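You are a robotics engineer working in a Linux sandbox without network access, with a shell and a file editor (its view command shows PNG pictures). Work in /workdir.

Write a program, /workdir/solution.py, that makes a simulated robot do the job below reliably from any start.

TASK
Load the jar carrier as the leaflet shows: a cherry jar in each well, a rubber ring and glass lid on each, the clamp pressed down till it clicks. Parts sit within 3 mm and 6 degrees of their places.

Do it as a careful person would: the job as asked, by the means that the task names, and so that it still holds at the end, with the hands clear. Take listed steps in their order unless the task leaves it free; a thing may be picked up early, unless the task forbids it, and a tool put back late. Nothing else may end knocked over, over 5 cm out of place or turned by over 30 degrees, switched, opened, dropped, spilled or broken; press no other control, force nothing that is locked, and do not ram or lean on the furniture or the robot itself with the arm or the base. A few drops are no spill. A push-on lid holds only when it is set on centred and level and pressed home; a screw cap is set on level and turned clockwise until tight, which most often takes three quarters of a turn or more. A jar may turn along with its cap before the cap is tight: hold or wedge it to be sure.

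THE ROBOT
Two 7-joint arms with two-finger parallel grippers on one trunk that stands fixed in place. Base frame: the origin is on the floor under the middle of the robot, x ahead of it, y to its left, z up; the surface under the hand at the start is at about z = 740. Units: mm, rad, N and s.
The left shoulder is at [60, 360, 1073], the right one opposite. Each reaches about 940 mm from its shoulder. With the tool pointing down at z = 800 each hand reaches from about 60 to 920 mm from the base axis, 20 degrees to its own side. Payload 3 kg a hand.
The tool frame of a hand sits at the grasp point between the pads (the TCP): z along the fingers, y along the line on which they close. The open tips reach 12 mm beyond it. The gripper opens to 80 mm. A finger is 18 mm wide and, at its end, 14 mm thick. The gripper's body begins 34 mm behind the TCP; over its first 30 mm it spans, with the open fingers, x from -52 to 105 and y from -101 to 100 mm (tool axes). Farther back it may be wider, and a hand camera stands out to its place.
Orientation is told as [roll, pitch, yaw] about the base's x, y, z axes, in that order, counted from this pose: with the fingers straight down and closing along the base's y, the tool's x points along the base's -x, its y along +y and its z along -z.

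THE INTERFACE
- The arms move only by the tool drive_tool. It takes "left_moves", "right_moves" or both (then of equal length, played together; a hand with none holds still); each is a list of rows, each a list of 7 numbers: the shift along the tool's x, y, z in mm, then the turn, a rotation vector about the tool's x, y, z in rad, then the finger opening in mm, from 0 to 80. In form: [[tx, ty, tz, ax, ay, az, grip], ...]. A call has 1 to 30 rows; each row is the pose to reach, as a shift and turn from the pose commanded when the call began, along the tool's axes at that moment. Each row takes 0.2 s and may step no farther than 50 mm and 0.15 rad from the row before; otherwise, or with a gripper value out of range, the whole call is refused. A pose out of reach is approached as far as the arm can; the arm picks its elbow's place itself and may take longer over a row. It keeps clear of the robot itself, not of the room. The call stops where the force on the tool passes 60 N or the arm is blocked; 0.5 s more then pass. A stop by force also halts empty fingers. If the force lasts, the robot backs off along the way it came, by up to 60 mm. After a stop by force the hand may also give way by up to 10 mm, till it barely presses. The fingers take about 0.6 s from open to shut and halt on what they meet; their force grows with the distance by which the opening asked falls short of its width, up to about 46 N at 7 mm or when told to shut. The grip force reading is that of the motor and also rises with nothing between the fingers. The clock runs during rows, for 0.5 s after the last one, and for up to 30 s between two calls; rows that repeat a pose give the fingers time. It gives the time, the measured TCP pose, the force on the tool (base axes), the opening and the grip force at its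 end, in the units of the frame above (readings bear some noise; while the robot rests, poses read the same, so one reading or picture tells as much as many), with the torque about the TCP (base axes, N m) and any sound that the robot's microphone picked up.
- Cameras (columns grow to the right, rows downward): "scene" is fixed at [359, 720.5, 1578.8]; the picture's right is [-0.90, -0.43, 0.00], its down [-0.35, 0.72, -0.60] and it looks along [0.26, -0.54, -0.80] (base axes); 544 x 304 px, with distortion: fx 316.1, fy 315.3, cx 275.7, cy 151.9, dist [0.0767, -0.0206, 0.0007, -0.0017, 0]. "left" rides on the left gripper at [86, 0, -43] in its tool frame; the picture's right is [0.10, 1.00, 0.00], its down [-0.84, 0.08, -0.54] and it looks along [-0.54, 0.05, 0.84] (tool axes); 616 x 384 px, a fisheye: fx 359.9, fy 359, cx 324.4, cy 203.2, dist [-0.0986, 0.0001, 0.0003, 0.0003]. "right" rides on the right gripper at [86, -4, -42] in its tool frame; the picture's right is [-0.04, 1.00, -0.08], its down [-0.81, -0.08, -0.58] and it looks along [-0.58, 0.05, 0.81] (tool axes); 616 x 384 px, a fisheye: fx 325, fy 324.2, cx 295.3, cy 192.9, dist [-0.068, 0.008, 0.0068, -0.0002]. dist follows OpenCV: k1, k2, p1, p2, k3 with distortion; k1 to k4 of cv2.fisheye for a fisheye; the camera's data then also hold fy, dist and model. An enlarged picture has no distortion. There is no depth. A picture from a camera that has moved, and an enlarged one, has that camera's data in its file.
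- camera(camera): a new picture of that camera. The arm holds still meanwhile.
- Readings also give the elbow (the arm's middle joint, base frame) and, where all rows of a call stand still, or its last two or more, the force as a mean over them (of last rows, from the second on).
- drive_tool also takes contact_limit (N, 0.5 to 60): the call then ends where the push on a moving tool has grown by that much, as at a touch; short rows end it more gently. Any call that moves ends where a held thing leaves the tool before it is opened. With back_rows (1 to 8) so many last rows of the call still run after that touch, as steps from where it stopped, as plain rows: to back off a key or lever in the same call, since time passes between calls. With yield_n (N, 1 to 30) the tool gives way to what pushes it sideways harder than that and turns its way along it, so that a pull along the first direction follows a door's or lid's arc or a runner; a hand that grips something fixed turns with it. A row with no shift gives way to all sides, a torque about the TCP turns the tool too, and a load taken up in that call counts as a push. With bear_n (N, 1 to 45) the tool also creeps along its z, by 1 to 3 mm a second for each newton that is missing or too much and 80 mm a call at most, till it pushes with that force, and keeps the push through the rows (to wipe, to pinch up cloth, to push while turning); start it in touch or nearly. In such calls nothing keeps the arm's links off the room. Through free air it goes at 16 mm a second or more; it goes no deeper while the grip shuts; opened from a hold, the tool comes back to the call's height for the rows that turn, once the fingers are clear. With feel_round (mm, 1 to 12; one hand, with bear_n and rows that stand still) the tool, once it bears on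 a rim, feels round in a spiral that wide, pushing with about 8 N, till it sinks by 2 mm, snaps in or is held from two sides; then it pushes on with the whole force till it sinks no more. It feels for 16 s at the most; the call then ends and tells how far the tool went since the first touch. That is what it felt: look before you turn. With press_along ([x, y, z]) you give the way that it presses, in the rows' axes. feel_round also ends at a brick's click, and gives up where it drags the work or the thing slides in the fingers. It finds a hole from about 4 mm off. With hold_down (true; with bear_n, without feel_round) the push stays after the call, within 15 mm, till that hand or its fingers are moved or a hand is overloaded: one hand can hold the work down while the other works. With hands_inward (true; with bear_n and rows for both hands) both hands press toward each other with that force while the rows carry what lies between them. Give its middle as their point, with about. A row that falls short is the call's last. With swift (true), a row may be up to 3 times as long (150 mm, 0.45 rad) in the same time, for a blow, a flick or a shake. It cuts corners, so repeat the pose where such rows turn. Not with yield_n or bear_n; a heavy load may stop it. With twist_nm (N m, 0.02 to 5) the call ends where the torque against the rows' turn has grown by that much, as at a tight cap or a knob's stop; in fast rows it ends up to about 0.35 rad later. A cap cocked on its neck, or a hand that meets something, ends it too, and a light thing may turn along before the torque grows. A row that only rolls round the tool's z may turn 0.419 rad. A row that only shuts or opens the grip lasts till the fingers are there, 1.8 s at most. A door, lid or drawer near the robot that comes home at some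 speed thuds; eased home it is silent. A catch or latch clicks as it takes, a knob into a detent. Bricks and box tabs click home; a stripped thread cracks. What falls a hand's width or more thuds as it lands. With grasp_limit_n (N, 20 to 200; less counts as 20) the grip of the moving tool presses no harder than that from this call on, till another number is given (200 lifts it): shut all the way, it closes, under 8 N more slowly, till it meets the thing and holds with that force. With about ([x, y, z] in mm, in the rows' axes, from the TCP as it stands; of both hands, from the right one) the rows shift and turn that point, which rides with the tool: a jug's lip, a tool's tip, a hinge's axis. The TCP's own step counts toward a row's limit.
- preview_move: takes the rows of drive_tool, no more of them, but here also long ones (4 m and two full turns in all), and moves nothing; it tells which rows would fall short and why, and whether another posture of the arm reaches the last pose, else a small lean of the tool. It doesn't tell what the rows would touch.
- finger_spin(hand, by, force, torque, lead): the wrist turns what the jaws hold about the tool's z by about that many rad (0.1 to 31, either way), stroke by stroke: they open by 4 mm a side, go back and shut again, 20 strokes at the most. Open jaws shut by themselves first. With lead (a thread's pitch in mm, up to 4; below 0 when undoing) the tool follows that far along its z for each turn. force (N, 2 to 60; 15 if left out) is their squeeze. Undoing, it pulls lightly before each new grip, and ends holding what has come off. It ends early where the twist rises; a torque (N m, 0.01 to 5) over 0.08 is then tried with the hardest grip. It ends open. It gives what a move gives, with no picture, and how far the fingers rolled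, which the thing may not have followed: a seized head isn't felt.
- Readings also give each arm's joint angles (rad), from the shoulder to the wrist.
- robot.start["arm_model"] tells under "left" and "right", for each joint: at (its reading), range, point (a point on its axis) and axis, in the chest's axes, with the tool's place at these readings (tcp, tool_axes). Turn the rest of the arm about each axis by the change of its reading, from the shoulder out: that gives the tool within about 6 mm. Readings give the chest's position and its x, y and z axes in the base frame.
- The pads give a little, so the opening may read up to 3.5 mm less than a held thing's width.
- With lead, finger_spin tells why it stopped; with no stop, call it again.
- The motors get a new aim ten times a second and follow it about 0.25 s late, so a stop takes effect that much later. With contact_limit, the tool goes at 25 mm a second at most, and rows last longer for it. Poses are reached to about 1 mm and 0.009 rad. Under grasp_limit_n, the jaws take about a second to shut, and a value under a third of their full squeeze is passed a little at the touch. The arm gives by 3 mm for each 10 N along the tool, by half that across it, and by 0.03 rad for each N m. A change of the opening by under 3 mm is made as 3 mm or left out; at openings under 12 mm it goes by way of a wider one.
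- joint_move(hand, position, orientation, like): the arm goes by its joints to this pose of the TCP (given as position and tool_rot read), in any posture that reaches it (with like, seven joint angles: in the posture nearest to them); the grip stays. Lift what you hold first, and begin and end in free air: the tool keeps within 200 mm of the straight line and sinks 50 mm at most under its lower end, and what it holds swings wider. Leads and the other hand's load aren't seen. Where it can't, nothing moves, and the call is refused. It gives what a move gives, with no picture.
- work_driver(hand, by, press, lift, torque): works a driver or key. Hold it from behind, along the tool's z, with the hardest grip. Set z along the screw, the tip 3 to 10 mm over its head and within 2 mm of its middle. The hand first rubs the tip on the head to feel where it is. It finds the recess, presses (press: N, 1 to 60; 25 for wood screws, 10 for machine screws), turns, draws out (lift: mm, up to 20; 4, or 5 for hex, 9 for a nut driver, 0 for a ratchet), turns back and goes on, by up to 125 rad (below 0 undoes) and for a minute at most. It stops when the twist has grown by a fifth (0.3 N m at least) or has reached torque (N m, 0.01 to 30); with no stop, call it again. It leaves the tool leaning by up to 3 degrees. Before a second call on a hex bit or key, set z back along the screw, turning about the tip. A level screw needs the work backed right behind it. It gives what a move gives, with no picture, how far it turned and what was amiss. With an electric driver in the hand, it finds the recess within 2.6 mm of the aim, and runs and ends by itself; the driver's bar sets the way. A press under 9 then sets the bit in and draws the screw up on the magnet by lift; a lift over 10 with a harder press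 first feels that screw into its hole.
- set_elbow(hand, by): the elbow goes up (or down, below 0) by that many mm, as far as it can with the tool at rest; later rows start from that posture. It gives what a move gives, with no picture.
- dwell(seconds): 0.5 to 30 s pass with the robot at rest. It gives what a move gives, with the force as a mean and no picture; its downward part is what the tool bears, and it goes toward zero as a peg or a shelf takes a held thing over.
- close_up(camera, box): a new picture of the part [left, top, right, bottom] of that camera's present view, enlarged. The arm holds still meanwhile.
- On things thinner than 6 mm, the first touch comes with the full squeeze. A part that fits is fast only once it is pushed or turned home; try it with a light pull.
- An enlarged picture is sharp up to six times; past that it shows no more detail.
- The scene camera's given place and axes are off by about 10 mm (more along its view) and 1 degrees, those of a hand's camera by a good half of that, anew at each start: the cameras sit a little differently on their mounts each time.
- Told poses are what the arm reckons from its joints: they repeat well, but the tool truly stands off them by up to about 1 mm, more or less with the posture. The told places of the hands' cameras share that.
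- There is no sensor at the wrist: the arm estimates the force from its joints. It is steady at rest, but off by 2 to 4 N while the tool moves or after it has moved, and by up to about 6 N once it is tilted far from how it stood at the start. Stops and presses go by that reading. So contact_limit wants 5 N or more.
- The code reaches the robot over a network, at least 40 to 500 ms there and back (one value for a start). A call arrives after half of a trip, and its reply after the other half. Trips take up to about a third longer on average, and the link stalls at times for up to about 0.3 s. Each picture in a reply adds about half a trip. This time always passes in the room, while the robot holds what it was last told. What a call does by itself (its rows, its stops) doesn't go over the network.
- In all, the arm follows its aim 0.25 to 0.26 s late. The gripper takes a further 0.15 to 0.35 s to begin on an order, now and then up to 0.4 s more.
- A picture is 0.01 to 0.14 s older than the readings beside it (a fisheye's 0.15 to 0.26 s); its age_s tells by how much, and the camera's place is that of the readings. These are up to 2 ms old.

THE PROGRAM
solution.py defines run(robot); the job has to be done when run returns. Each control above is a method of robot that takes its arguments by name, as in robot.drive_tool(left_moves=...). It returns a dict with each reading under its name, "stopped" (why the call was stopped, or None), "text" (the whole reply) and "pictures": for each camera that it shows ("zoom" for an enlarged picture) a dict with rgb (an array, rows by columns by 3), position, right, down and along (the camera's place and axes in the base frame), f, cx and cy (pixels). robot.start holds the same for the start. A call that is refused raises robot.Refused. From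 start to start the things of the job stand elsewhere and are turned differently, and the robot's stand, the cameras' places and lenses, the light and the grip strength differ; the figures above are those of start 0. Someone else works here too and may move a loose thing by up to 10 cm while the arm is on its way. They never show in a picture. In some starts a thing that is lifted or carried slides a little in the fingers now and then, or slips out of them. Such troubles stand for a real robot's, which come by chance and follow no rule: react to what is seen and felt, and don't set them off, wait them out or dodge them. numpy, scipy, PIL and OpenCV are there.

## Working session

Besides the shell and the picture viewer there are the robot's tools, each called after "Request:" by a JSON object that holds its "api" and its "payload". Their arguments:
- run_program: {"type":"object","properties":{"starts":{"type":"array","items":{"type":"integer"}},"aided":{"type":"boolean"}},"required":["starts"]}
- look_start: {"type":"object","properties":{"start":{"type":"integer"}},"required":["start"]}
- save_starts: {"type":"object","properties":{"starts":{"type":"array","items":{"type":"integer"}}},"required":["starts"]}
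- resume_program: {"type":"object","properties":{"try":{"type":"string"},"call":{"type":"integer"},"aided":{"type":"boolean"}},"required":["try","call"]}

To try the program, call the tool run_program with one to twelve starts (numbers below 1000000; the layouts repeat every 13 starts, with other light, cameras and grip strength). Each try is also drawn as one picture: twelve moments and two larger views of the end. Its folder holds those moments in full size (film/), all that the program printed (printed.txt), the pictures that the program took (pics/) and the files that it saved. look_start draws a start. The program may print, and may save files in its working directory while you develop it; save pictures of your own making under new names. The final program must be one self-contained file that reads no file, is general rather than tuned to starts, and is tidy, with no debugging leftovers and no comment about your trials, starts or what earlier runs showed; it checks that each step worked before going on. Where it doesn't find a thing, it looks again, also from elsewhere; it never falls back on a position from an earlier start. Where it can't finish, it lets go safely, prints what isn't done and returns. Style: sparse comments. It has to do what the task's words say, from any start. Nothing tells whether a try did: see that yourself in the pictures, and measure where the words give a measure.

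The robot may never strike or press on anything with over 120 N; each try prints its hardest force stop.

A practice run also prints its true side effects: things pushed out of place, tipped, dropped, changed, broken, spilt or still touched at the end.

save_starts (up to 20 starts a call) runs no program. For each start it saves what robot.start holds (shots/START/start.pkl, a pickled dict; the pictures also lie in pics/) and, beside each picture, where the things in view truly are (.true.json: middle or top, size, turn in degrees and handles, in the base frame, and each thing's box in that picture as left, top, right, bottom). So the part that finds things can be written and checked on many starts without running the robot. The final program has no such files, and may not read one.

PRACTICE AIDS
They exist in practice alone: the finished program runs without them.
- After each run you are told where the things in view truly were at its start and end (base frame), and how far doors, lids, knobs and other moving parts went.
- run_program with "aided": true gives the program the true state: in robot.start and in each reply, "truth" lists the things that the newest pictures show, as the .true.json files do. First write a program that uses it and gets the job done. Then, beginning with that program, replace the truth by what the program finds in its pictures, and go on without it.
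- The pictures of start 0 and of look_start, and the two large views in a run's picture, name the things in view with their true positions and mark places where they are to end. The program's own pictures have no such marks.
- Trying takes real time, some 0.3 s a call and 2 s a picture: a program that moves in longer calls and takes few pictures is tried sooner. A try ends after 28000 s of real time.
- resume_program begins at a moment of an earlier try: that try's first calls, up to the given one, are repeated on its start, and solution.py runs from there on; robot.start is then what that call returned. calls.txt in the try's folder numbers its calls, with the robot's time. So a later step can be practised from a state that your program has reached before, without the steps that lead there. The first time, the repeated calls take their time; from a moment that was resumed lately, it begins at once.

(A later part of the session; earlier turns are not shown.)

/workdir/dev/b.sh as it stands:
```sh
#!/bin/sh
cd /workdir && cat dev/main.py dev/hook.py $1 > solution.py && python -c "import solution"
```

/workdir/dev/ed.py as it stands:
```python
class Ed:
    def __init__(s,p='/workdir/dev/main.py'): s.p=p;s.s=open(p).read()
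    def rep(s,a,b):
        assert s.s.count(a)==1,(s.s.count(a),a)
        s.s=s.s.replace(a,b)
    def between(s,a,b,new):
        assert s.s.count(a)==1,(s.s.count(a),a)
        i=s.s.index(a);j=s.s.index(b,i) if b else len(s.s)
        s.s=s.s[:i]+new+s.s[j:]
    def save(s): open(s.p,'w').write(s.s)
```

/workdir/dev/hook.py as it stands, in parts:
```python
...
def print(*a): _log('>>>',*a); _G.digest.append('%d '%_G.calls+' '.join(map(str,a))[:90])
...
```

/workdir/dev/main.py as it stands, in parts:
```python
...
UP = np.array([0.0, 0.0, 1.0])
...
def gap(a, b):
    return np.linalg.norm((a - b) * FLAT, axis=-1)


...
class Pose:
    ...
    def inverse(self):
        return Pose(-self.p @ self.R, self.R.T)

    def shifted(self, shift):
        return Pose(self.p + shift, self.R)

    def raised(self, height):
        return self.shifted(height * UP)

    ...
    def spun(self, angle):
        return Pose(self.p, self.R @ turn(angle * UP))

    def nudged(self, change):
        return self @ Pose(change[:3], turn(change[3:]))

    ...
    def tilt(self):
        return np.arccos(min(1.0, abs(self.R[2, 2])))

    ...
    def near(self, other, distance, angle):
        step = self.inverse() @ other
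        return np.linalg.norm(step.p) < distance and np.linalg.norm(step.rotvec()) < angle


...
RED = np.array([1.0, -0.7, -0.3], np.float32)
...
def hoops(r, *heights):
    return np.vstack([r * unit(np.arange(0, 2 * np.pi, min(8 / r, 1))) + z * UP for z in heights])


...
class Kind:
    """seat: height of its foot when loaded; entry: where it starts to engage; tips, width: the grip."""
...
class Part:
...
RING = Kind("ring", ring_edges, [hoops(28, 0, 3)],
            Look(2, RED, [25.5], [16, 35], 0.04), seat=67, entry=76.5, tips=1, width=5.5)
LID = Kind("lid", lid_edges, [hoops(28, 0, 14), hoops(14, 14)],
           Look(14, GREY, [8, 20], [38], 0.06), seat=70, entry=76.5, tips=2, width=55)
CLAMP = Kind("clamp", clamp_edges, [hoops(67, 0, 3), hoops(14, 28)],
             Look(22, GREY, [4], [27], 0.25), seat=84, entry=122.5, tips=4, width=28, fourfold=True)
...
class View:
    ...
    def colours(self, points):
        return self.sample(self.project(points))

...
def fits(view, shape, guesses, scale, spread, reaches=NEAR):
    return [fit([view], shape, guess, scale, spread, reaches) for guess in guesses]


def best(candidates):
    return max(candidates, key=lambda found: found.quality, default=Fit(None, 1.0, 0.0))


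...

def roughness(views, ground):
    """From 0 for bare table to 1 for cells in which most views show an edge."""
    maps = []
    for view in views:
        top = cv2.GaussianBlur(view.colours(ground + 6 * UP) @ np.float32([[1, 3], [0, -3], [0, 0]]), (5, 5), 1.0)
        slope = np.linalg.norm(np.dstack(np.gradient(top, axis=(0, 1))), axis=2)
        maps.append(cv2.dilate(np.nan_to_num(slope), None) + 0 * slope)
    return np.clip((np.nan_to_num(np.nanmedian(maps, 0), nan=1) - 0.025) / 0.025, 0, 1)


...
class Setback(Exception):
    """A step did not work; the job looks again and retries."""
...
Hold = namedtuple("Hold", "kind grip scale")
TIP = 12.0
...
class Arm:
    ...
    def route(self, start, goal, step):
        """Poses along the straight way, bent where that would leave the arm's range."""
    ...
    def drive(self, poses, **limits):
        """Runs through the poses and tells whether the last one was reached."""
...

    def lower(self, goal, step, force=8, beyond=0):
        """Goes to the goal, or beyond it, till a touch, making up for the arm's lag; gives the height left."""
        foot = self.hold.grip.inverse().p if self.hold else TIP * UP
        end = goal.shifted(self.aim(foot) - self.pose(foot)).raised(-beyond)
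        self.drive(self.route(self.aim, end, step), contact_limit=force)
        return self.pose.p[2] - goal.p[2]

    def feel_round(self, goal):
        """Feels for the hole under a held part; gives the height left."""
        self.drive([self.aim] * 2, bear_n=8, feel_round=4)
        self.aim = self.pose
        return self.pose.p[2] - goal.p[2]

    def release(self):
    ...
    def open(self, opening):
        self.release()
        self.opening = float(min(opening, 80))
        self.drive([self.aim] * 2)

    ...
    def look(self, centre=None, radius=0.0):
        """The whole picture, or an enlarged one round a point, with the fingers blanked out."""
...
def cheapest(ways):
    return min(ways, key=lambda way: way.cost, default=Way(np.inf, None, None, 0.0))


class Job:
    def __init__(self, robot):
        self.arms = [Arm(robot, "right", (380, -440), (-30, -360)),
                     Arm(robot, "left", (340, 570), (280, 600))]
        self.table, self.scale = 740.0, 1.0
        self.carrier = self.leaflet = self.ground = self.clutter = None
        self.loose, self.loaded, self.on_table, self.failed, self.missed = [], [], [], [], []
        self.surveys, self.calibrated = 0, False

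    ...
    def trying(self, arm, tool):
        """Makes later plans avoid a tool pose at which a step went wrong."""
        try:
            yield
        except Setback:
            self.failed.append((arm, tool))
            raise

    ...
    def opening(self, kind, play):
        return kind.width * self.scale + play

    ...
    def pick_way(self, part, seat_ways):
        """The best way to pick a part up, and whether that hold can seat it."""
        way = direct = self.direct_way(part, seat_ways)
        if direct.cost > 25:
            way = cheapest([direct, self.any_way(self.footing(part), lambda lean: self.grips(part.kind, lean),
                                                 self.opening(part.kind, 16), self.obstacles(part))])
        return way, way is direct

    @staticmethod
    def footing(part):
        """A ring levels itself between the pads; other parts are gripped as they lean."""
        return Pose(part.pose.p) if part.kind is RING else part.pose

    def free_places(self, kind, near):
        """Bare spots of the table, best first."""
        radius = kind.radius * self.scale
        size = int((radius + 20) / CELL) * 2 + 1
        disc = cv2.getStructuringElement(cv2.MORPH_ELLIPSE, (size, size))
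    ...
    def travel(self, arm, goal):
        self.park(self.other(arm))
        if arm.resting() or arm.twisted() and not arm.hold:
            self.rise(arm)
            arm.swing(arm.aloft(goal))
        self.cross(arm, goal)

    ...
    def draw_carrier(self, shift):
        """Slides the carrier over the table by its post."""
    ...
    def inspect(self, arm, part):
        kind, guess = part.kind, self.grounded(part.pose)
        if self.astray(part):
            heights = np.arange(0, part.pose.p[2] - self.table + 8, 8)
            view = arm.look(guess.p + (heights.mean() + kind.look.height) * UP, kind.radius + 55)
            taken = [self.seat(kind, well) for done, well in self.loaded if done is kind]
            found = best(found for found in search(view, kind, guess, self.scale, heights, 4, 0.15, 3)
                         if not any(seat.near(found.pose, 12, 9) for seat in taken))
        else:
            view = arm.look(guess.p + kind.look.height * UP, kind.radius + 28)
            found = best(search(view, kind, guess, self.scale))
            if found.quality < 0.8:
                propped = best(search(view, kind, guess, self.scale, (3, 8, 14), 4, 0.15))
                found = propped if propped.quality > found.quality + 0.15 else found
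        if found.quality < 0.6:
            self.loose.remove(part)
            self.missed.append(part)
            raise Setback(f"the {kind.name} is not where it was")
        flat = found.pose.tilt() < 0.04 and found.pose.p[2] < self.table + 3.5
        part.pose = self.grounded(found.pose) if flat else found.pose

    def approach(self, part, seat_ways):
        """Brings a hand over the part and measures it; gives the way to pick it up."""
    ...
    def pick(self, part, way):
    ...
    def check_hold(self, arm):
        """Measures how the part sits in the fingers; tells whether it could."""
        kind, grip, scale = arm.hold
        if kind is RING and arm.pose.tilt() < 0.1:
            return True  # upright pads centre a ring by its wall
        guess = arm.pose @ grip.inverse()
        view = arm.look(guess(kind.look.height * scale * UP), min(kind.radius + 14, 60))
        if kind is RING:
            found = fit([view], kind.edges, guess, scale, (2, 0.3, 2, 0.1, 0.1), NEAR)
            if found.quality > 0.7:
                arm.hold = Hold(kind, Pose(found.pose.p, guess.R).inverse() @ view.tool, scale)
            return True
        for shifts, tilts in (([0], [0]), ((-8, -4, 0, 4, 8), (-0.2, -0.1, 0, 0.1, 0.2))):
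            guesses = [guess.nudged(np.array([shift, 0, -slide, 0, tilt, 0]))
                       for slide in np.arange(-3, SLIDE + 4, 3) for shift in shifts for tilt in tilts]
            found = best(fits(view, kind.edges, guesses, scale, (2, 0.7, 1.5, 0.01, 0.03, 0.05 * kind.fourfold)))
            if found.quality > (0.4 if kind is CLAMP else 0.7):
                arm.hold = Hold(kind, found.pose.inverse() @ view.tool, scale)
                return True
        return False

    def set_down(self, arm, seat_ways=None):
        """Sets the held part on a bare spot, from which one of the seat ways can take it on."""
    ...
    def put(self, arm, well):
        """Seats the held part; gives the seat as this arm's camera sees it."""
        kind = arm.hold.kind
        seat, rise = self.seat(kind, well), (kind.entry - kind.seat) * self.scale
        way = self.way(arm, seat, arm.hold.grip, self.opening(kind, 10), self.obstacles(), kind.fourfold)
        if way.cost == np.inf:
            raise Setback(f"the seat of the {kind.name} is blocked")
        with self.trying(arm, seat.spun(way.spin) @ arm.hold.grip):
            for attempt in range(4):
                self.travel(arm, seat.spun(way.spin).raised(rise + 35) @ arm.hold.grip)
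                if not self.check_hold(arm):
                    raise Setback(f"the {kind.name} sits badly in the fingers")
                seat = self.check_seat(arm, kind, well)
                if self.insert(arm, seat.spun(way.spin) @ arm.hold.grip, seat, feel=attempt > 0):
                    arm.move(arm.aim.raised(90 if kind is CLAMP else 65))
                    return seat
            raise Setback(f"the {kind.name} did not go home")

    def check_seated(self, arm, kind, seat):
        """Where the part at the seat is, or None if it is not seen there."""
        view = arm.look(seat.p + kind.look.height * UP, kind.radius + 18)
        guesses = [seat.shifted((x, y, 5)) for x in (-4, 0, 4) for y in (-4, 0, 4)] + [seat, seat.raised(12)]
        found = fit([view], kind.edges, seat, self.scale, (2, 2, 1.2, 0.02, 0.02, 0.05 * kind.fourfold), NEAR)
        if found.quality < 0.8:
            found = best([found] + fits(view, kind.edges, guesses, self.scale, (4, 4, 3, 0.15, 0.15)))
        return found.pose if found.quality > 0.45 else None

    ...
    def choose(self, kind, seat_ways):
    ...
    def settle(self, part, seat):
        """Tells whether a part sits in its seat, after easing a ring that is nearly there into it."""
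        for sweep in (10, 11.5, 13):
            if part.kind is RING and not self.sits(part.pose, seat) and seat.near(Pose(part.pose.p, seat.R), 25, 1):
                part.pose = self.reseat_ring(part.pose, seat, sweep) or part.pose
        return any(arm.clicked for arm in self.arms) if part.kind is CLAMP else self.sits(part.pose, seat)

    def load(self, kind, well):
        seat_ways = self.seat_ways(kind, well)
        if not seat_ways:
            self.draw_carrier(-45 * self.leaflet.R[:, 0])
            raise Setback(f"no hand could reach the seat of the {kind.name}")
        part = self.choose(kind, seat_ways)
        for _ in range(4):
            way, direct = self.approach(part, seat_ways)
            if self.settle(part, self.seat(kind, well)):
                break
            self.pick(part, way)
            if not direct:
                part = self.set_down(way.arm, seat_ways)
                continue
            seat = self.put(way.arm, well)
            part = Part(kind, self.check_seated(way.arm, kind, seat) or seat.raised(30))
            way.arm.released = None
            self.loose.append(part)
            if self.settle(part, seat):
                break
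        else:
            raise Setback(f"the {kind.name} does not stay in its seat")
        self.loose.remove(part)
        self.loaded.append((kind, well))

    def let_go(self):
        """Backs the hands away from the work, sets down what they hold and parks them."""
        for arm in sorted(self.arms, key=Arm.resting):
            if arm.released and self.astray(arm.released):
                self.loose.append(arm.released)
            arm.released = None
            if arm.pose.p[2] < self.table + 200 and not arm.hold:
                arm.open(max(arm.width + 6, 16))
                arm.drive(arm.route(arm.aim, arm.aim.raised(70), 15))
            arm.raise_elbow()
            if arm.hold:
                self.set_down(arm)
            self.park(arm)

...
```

View /workdir/pics/show.png

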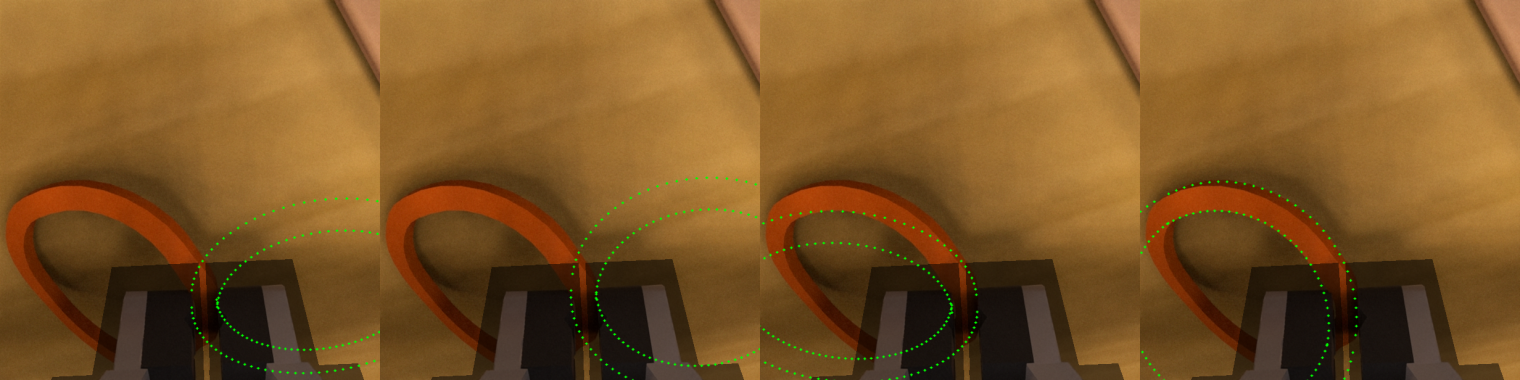

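```bash
cd /workdir/dev; cp main.py main_v4.py; python - <<'E'
from ed import Ed
e=Ed()
e.rep('''CLAMP = Kind("clamp"''','''LID_TOP = np.vstack([hoops(r, 14) for r in (8, 16, 24)])
CLAMP = Kind("clamp"''')
e.rep('''def roughness(views, ground):''','''def genuine(view, kind, found):
    """An open jar with its ring has much the outline of a lid, but shows red."""
    return kind is not LID or np.nanmean(view.colours(found.pose(LID_TOP[None] * found.scale)) @ RED) < 0.25


def roughness(views, ground):''')
e.between('''    def lower(self, goal, step''','''    def feel_round(''','''    def lower(self, goal, step, force=8, beyond=0):
        """Goes to the goal, or beyond it, till a touch, making up for the arm's lag; gives the height left.
        An early touch counts once it is felt twice at one height."""
        foot, left = self.hold.grip.inverse().p if self.hold else TIP * UP, np.inf
        for _ in range(4):
            end = goal.shifted(self.aim(foot) - self.pose(foot)).raised(-beyond)
            self.drive(self.route(self.aim, end, step), contact_limit=force)
            before, left = left, self.pose.p[2] - goal.p[2]
            if not self.reply["stopped"] or left < 3 or before - left < 1.5:
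                break
        return left

''')
e.rep('''                         if not any(seat.near(found.pose, 12, 9) for seat in taken))''','''                         if genuine(view, kind, found) and not any(seat.near(found.pose, 12, 9) for seat in taken))''')
e.between('''        """Measures how the part sits in the fingers''','''        for shifts, tilts in''','''        """Measures how the part sits in the fingers; tells whether it can be seated so."""
        kind, grip, scale = arm.hold
        guess = arm.pose @ grip.inverse()
        view = arm.look(guess(kind.look.height * scale * UP), min(kind.radius + 14, 60))
        if kind is RING:
            guesses = [guess.nudged(np.array([0, 0, 0, 0, tilt, 0])) for tilt in np.arange(-4, 5) / 5]
            found = best(fits(view, kind.edges, guesses, scale, (2, 0.3, 2, 0.1, 0.1)))
            if found.quality > 0.6 and not found.pose.near(guess, 12, 0.25):
                return False
            if found.quality > 0.7 and arm.pose.tilt() > 0.1:  # upright pads centre a ring by its wall
                arm.hold = Hold(kind, Pose(found.pose.p, guess.R).inverse() @ view.tool, scale)
            return True
''')
e.rep('''        with self.trying(arm, seat.spun(way.spin) @ arm.hold.grip):
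            for attempt in range(4):''','''        self.begun = kind, well
        with self.trying(arm, seat.spun(way.spin) @ arm.hold.grip):
            for attempt in range(4):''')
e.rep('''        self.surveys, self.calibrated = 0, False''','''        self.surveys, self.calibrated, self.begun = 0, False, None''')
e.between('''        guesses = [seat.shifted((x, y, 5))''','''    @staticmethod
    def sits''','''        candidates = fits(view, kind.edges, [seat], self.scale, (2, 2, 1.2, 0.02, 0.02, 0.05 * kind.fourfold))
        if candidates[0].quality < (0.8 if kind is RING else 0.6):
            guesses = [seat.shifted((x, y, 5)) for x in (-4, 0, 4) for y in (-4, 0, 4)] + [seat, seat.raised(12)]
            candidates += fits(view, kind.edges, guesses, self.scale, (4, 4, 3, 0.15, 0.15))
        found = best(found for found in candidates if genuine(view, kind, found))
        return found.pose if found.quality > 0.5 else None

''')
e.between('''    def load(self, kind, well):''','''    def let_go(self):''','''    def filled(self, kind, seat, way):
        """Whether an attempt that was broken off has left its part in the seat after all."""
        way.arm.open(self.opening(kind, 10))
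        self.travel(way.arm, seat.spun(way.spin).raised(90 if kind is CLAMP else 65) @ way.grip)
        pose = self.check_seated(way.arm, kind, seat)
        return pose is not None and self.settle(Part(kind, pose), seat)

    def fetch(self, kind, well, seat_ways):
        part = self.choose(kind, seat_ways)
        for _ in range(4):
            way, direct = self.approach(part, seat_ways)
            if self.settle(part, self.seat(kind, well)):
                return
            self.pick(part, way)
            if not direct:
                part = self.set_down(way.arm, seat_ways)
                continue
            seat = self.put(way.arm, well)
            part = Part(kind, self.check_seated(way.arm, kind, seat) or seat.raised(30))
            way.arm.released = None
            self.loose.append(part)
            if self.settle(part, seat):
                return
        raise Setback(f"the {kind.name} does not stay in its seat")

    def load(self, kind, well):
        seat, seat_ways = self.seat(kind, well), self.seat_ways(kind, well)
        if not seat_ways:
            self.draw_carrier(-45 * self.leaflet.R[:, 0])
            raise Setback(f"no hand could reach the seat of the {kind.name}")
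        if self.begun != (kind, well) or not self.filled(kind, seat, cheapest(seat_ways)):
            self.fetch(kind, well, seat_ways)
        self.loose = [part for part in self.loose if part.kind is not kind or gap(part.pose.p, seat.p) > 30]
        self.loaded.append((kind, well))

''')
e.save()
E
python -c "import main"; awk 'length>120' main.py; cat f3.py | head -60
```

```text
# ---- fault: carrier pushed outward ----
_gb=Job.get_bearings
def _g(s):
    global LEANS
    _gb(s);x,y,_=s.carrier.p;L=LEANS;LEANS=(0.5,0.65)
    try: s.draw_carrier(np.array((90.,0,0) if y<100 else (95.,0,0) if x<730 else (70.,-70,0)))
    finally: LEANS=L
    s.check_carrier();print('F:pushed',s.carrier.p)
    s.take_stock(s.survey())
Job.get_bearings=_g
```

```bash
cd /workdir; cat > dev/f4.py <<'E'

# ---- fault: attempts broken off before and after seating ----
_n4={}
_put=Job.put
def _p(s,arm,well):
    k=arm.hold.kind.name;_n4[k]=_n4.get(k,0)+1
    if _n4[k]==1:
        s.begun=arm.hold.kind,well;raise Setback('F:before '+k)
    r=_put(s,arm,well)
    if _n4[k]==2: raise Setback('F:after '+k)
    return r
Job.put=_p
_fl=Job.filled
def _f(s,*a):
    r=_fl(s,*a);print('filled',r);return r
Job.filled=_f
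E
sh dev/b.sh dev/f4.py
```

```text
(no output)
```

Request:
{"api": "run_program", "payload": {"starts": [3012,3008]}}

```text
start 3012: the program ran to its end; ended at 1377 s after 641 calls; force stops 0; side effects: none; picture: runs/030_start3012/film.png
truly, at the start (base frame, mm): jar carrier middle [741.0, 218.0, 803.0], turned -88.0 degrees; cherry jar middle [502.0, 355.0, 777.0], turned -80.0 degrees; rubber ring middle [504.0, 248.0, 743.0], turned 36.0 degrees; glass lid middle [575.0, -96.0, 748.0], turned -59.0 degrees; cherry jar middle [460.0, 527.0, 777.0], turned -77.0 degrees; rubber ring middle [517.0, 165.0, 743.0], turned -152.0 degrees; glass lid middle [544.0, -167.0, 748.0], turned -168.0 degrees; cherry jar middle [573.0, 440.0, 777.0], turned -20.0 degrees; rubber ring middle [849.0, -212.0, 743.0], turned 18.0 degrees; glass lid middle [683.0, -274.0, 748.0], turned -86.0 degrees; cherry jar middle [634.0, 601.0, 777.0], turned -106.0 degrees; rubber ring middle [859.0, 10.0, 743.0], turned -174.0 degrees; glass lid middle [687.0, -99.0, 748.0], turned -96.0 degrees; lid clamp middle [755.0, 476.0, 755.0], turned -77.0 degrees; ring stand middle [655.0, 3.0, 752.0], turned -88.0 degrees
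truly, at the end (base frame, mm): jar carrier middle [741.0, 218.0, 803.0], turned -88.0 degrees; cherry jar middle [783.0, 265.0, 782.0], turned -167.0 degrees; rubber ring middle [783.0, 265.0, 810.0], turned 66.0 degrees; glass lid middle [787.0, 175.0, 819.0], turned -58.0 degrees; cherry jar middle [695.0, 259.0, 782.0], turned -165.0 degrees; rubber ring middle [787.0, 175.0, 810.0], turned -88.0 degrees; glass lid middle [698.0, 171.0, 819.0], turned 29.0 degrees; cherry jar middle [787.0, 175.0, 782.0], turned -18.0 degrees; rubber ring middle [695.0, 259.0, 810.0], turned -12.0 degrees; glass lid middle [696.0, 259.0, 819.0], turned -84.0 degrees; cherry jar middle [698.0, 171.0, 782.0], turned 16.0 degrees; rubber ring middle [698.0, 171.0, 810.0], turned -133.0 degrees; glass lid middle [783.0, 265.0, 819.0], turned 26.0 degrees; lid clamp middle [741.0, 218.0, 841.0], turned -88.0 degrees
77 Setback: F:before jar; 111 filled False; 125 Setback: F:after jar; 158 filled True; 211 Setback: F:before ring; 245 filled False; 262 Setback: F:after ring; 293 filled True; 388 Setback: F:before lid; 423 filled False; 438 Setback: F:after lid; 469 filled True; 549 Setback: F:before clamp; 583 filled False; 605 Setback: F:after clamp; 637 filled True; 637 The carrier is loaded and the clamp has clicked.

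start 3008: the program ran to its end; ended at 1486 s after 632 calls; force stops 0; side effects: none; picture: runs/030_start3008/film.png
truly, at the start (base frame, mm): jar carrier middle [582.0, 362.0, 810.0], turned -99.0 degrees; cherry jar middle [408.0, 399.0, 783.0], turned -3.0 degrees; rubber ring middle [347.0, 42.0, 746.0], turned 42.0 degrees; glass lid middle [391.0, 252.0, 752.0], turned 117.0 degrees; cherry jar middle [295.0, 561.0, 783.0], turned 158.0 degrees; rubber ring middle [480.0, -204.0, 746.0], turned -49.0 degrees; glass lid middle [462.0, -78.0, 752.0], turned -90.0 degrees; cherry jar middle [424.0, 510.0, 783.0], turned -33.0 degrees; rubber ring middle [577.0, 24.0, 746.0], turned 66.0 degrees; glass lid middle [554.0, -101.0, 752.0], turned -45.0 degrees; cherry jar middle [363.0, 661.0, 783.0], turned -67.0 degrees; rubber ring middle [764.0, 124.0, 747.0], turned 102.0 degrees; glass lid middle [688.0, 23.0, 752.0], turned 98.0 degrees; lid clamp middle [534.0, 697.0, 760.0], turned 89.0 degrees; leaflet middle [849.0, 425.0, 880.0], turned -81.0 degrees; ring stand middle [534.0, 166.0, 757.0], turned -72.0 degrees
truly, at the end (base frame, mm): jar carrier middle [582.0, 362.0, 810.0], turned -99.0 degrees; cherry jar middle [621.0, 309.0, 788.0], turned -87.0 degrees; rubber ring middle [544.0, 415.0, 818.0], turned 15.0 degrees; glass lid middle [635.0, 401.0, 827.0], turned 94.0 degrees; cherry jar middle [544.0, 416.0, 788.0], turned -136.0 degrees; rubber ring middle [530.0, 323.0, 818.0], turned -58.0 degrees; glass lid middle [543.0, 415.0, 827.0], turned -24.0 degrees; cherry jar middle [635.0, 401.0, 788.0], turned -27.0 degrees; rubber ring middle [635.0, 401.0, 818.0], turned 72.0 degrees; glass lid middle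 [530.0, 323.0, 827.0], turned 6.0 degrees; cherry jar middle [530.0, 323.0, 788.0], turned -1.0 degrees; rubber ring middle [621.0, 310.0, 818.0], turned 138.0 degrees; glass lid middle [621.0, 310.0, 827.0], turned 59.0 degrees; lid clamp middle [582.0, 362.0, 850.0], turned 82.0 degrees
74 Setback: F:before jar; 108 filled False; 122 Setback: F:after jar; 154 filled True; 207 Setback: F:before ring; 241 filled False; 258 Setback: F:after ring; 289 filled True; 370 Setback: F:before lid; 405 filled False; 420 Setback: F:after lid; 451 filled True; 454 Setback: the lid is not where it was; 542 Setback: F:before clamp; 577 filled False; 597 Setback: F:after clamp; 628 filled True; 628 The carrier is loaded and the clamp has clicked.
```

```bash
cd /workdir; sh dev/b.sh
```

```text
(no output)
```

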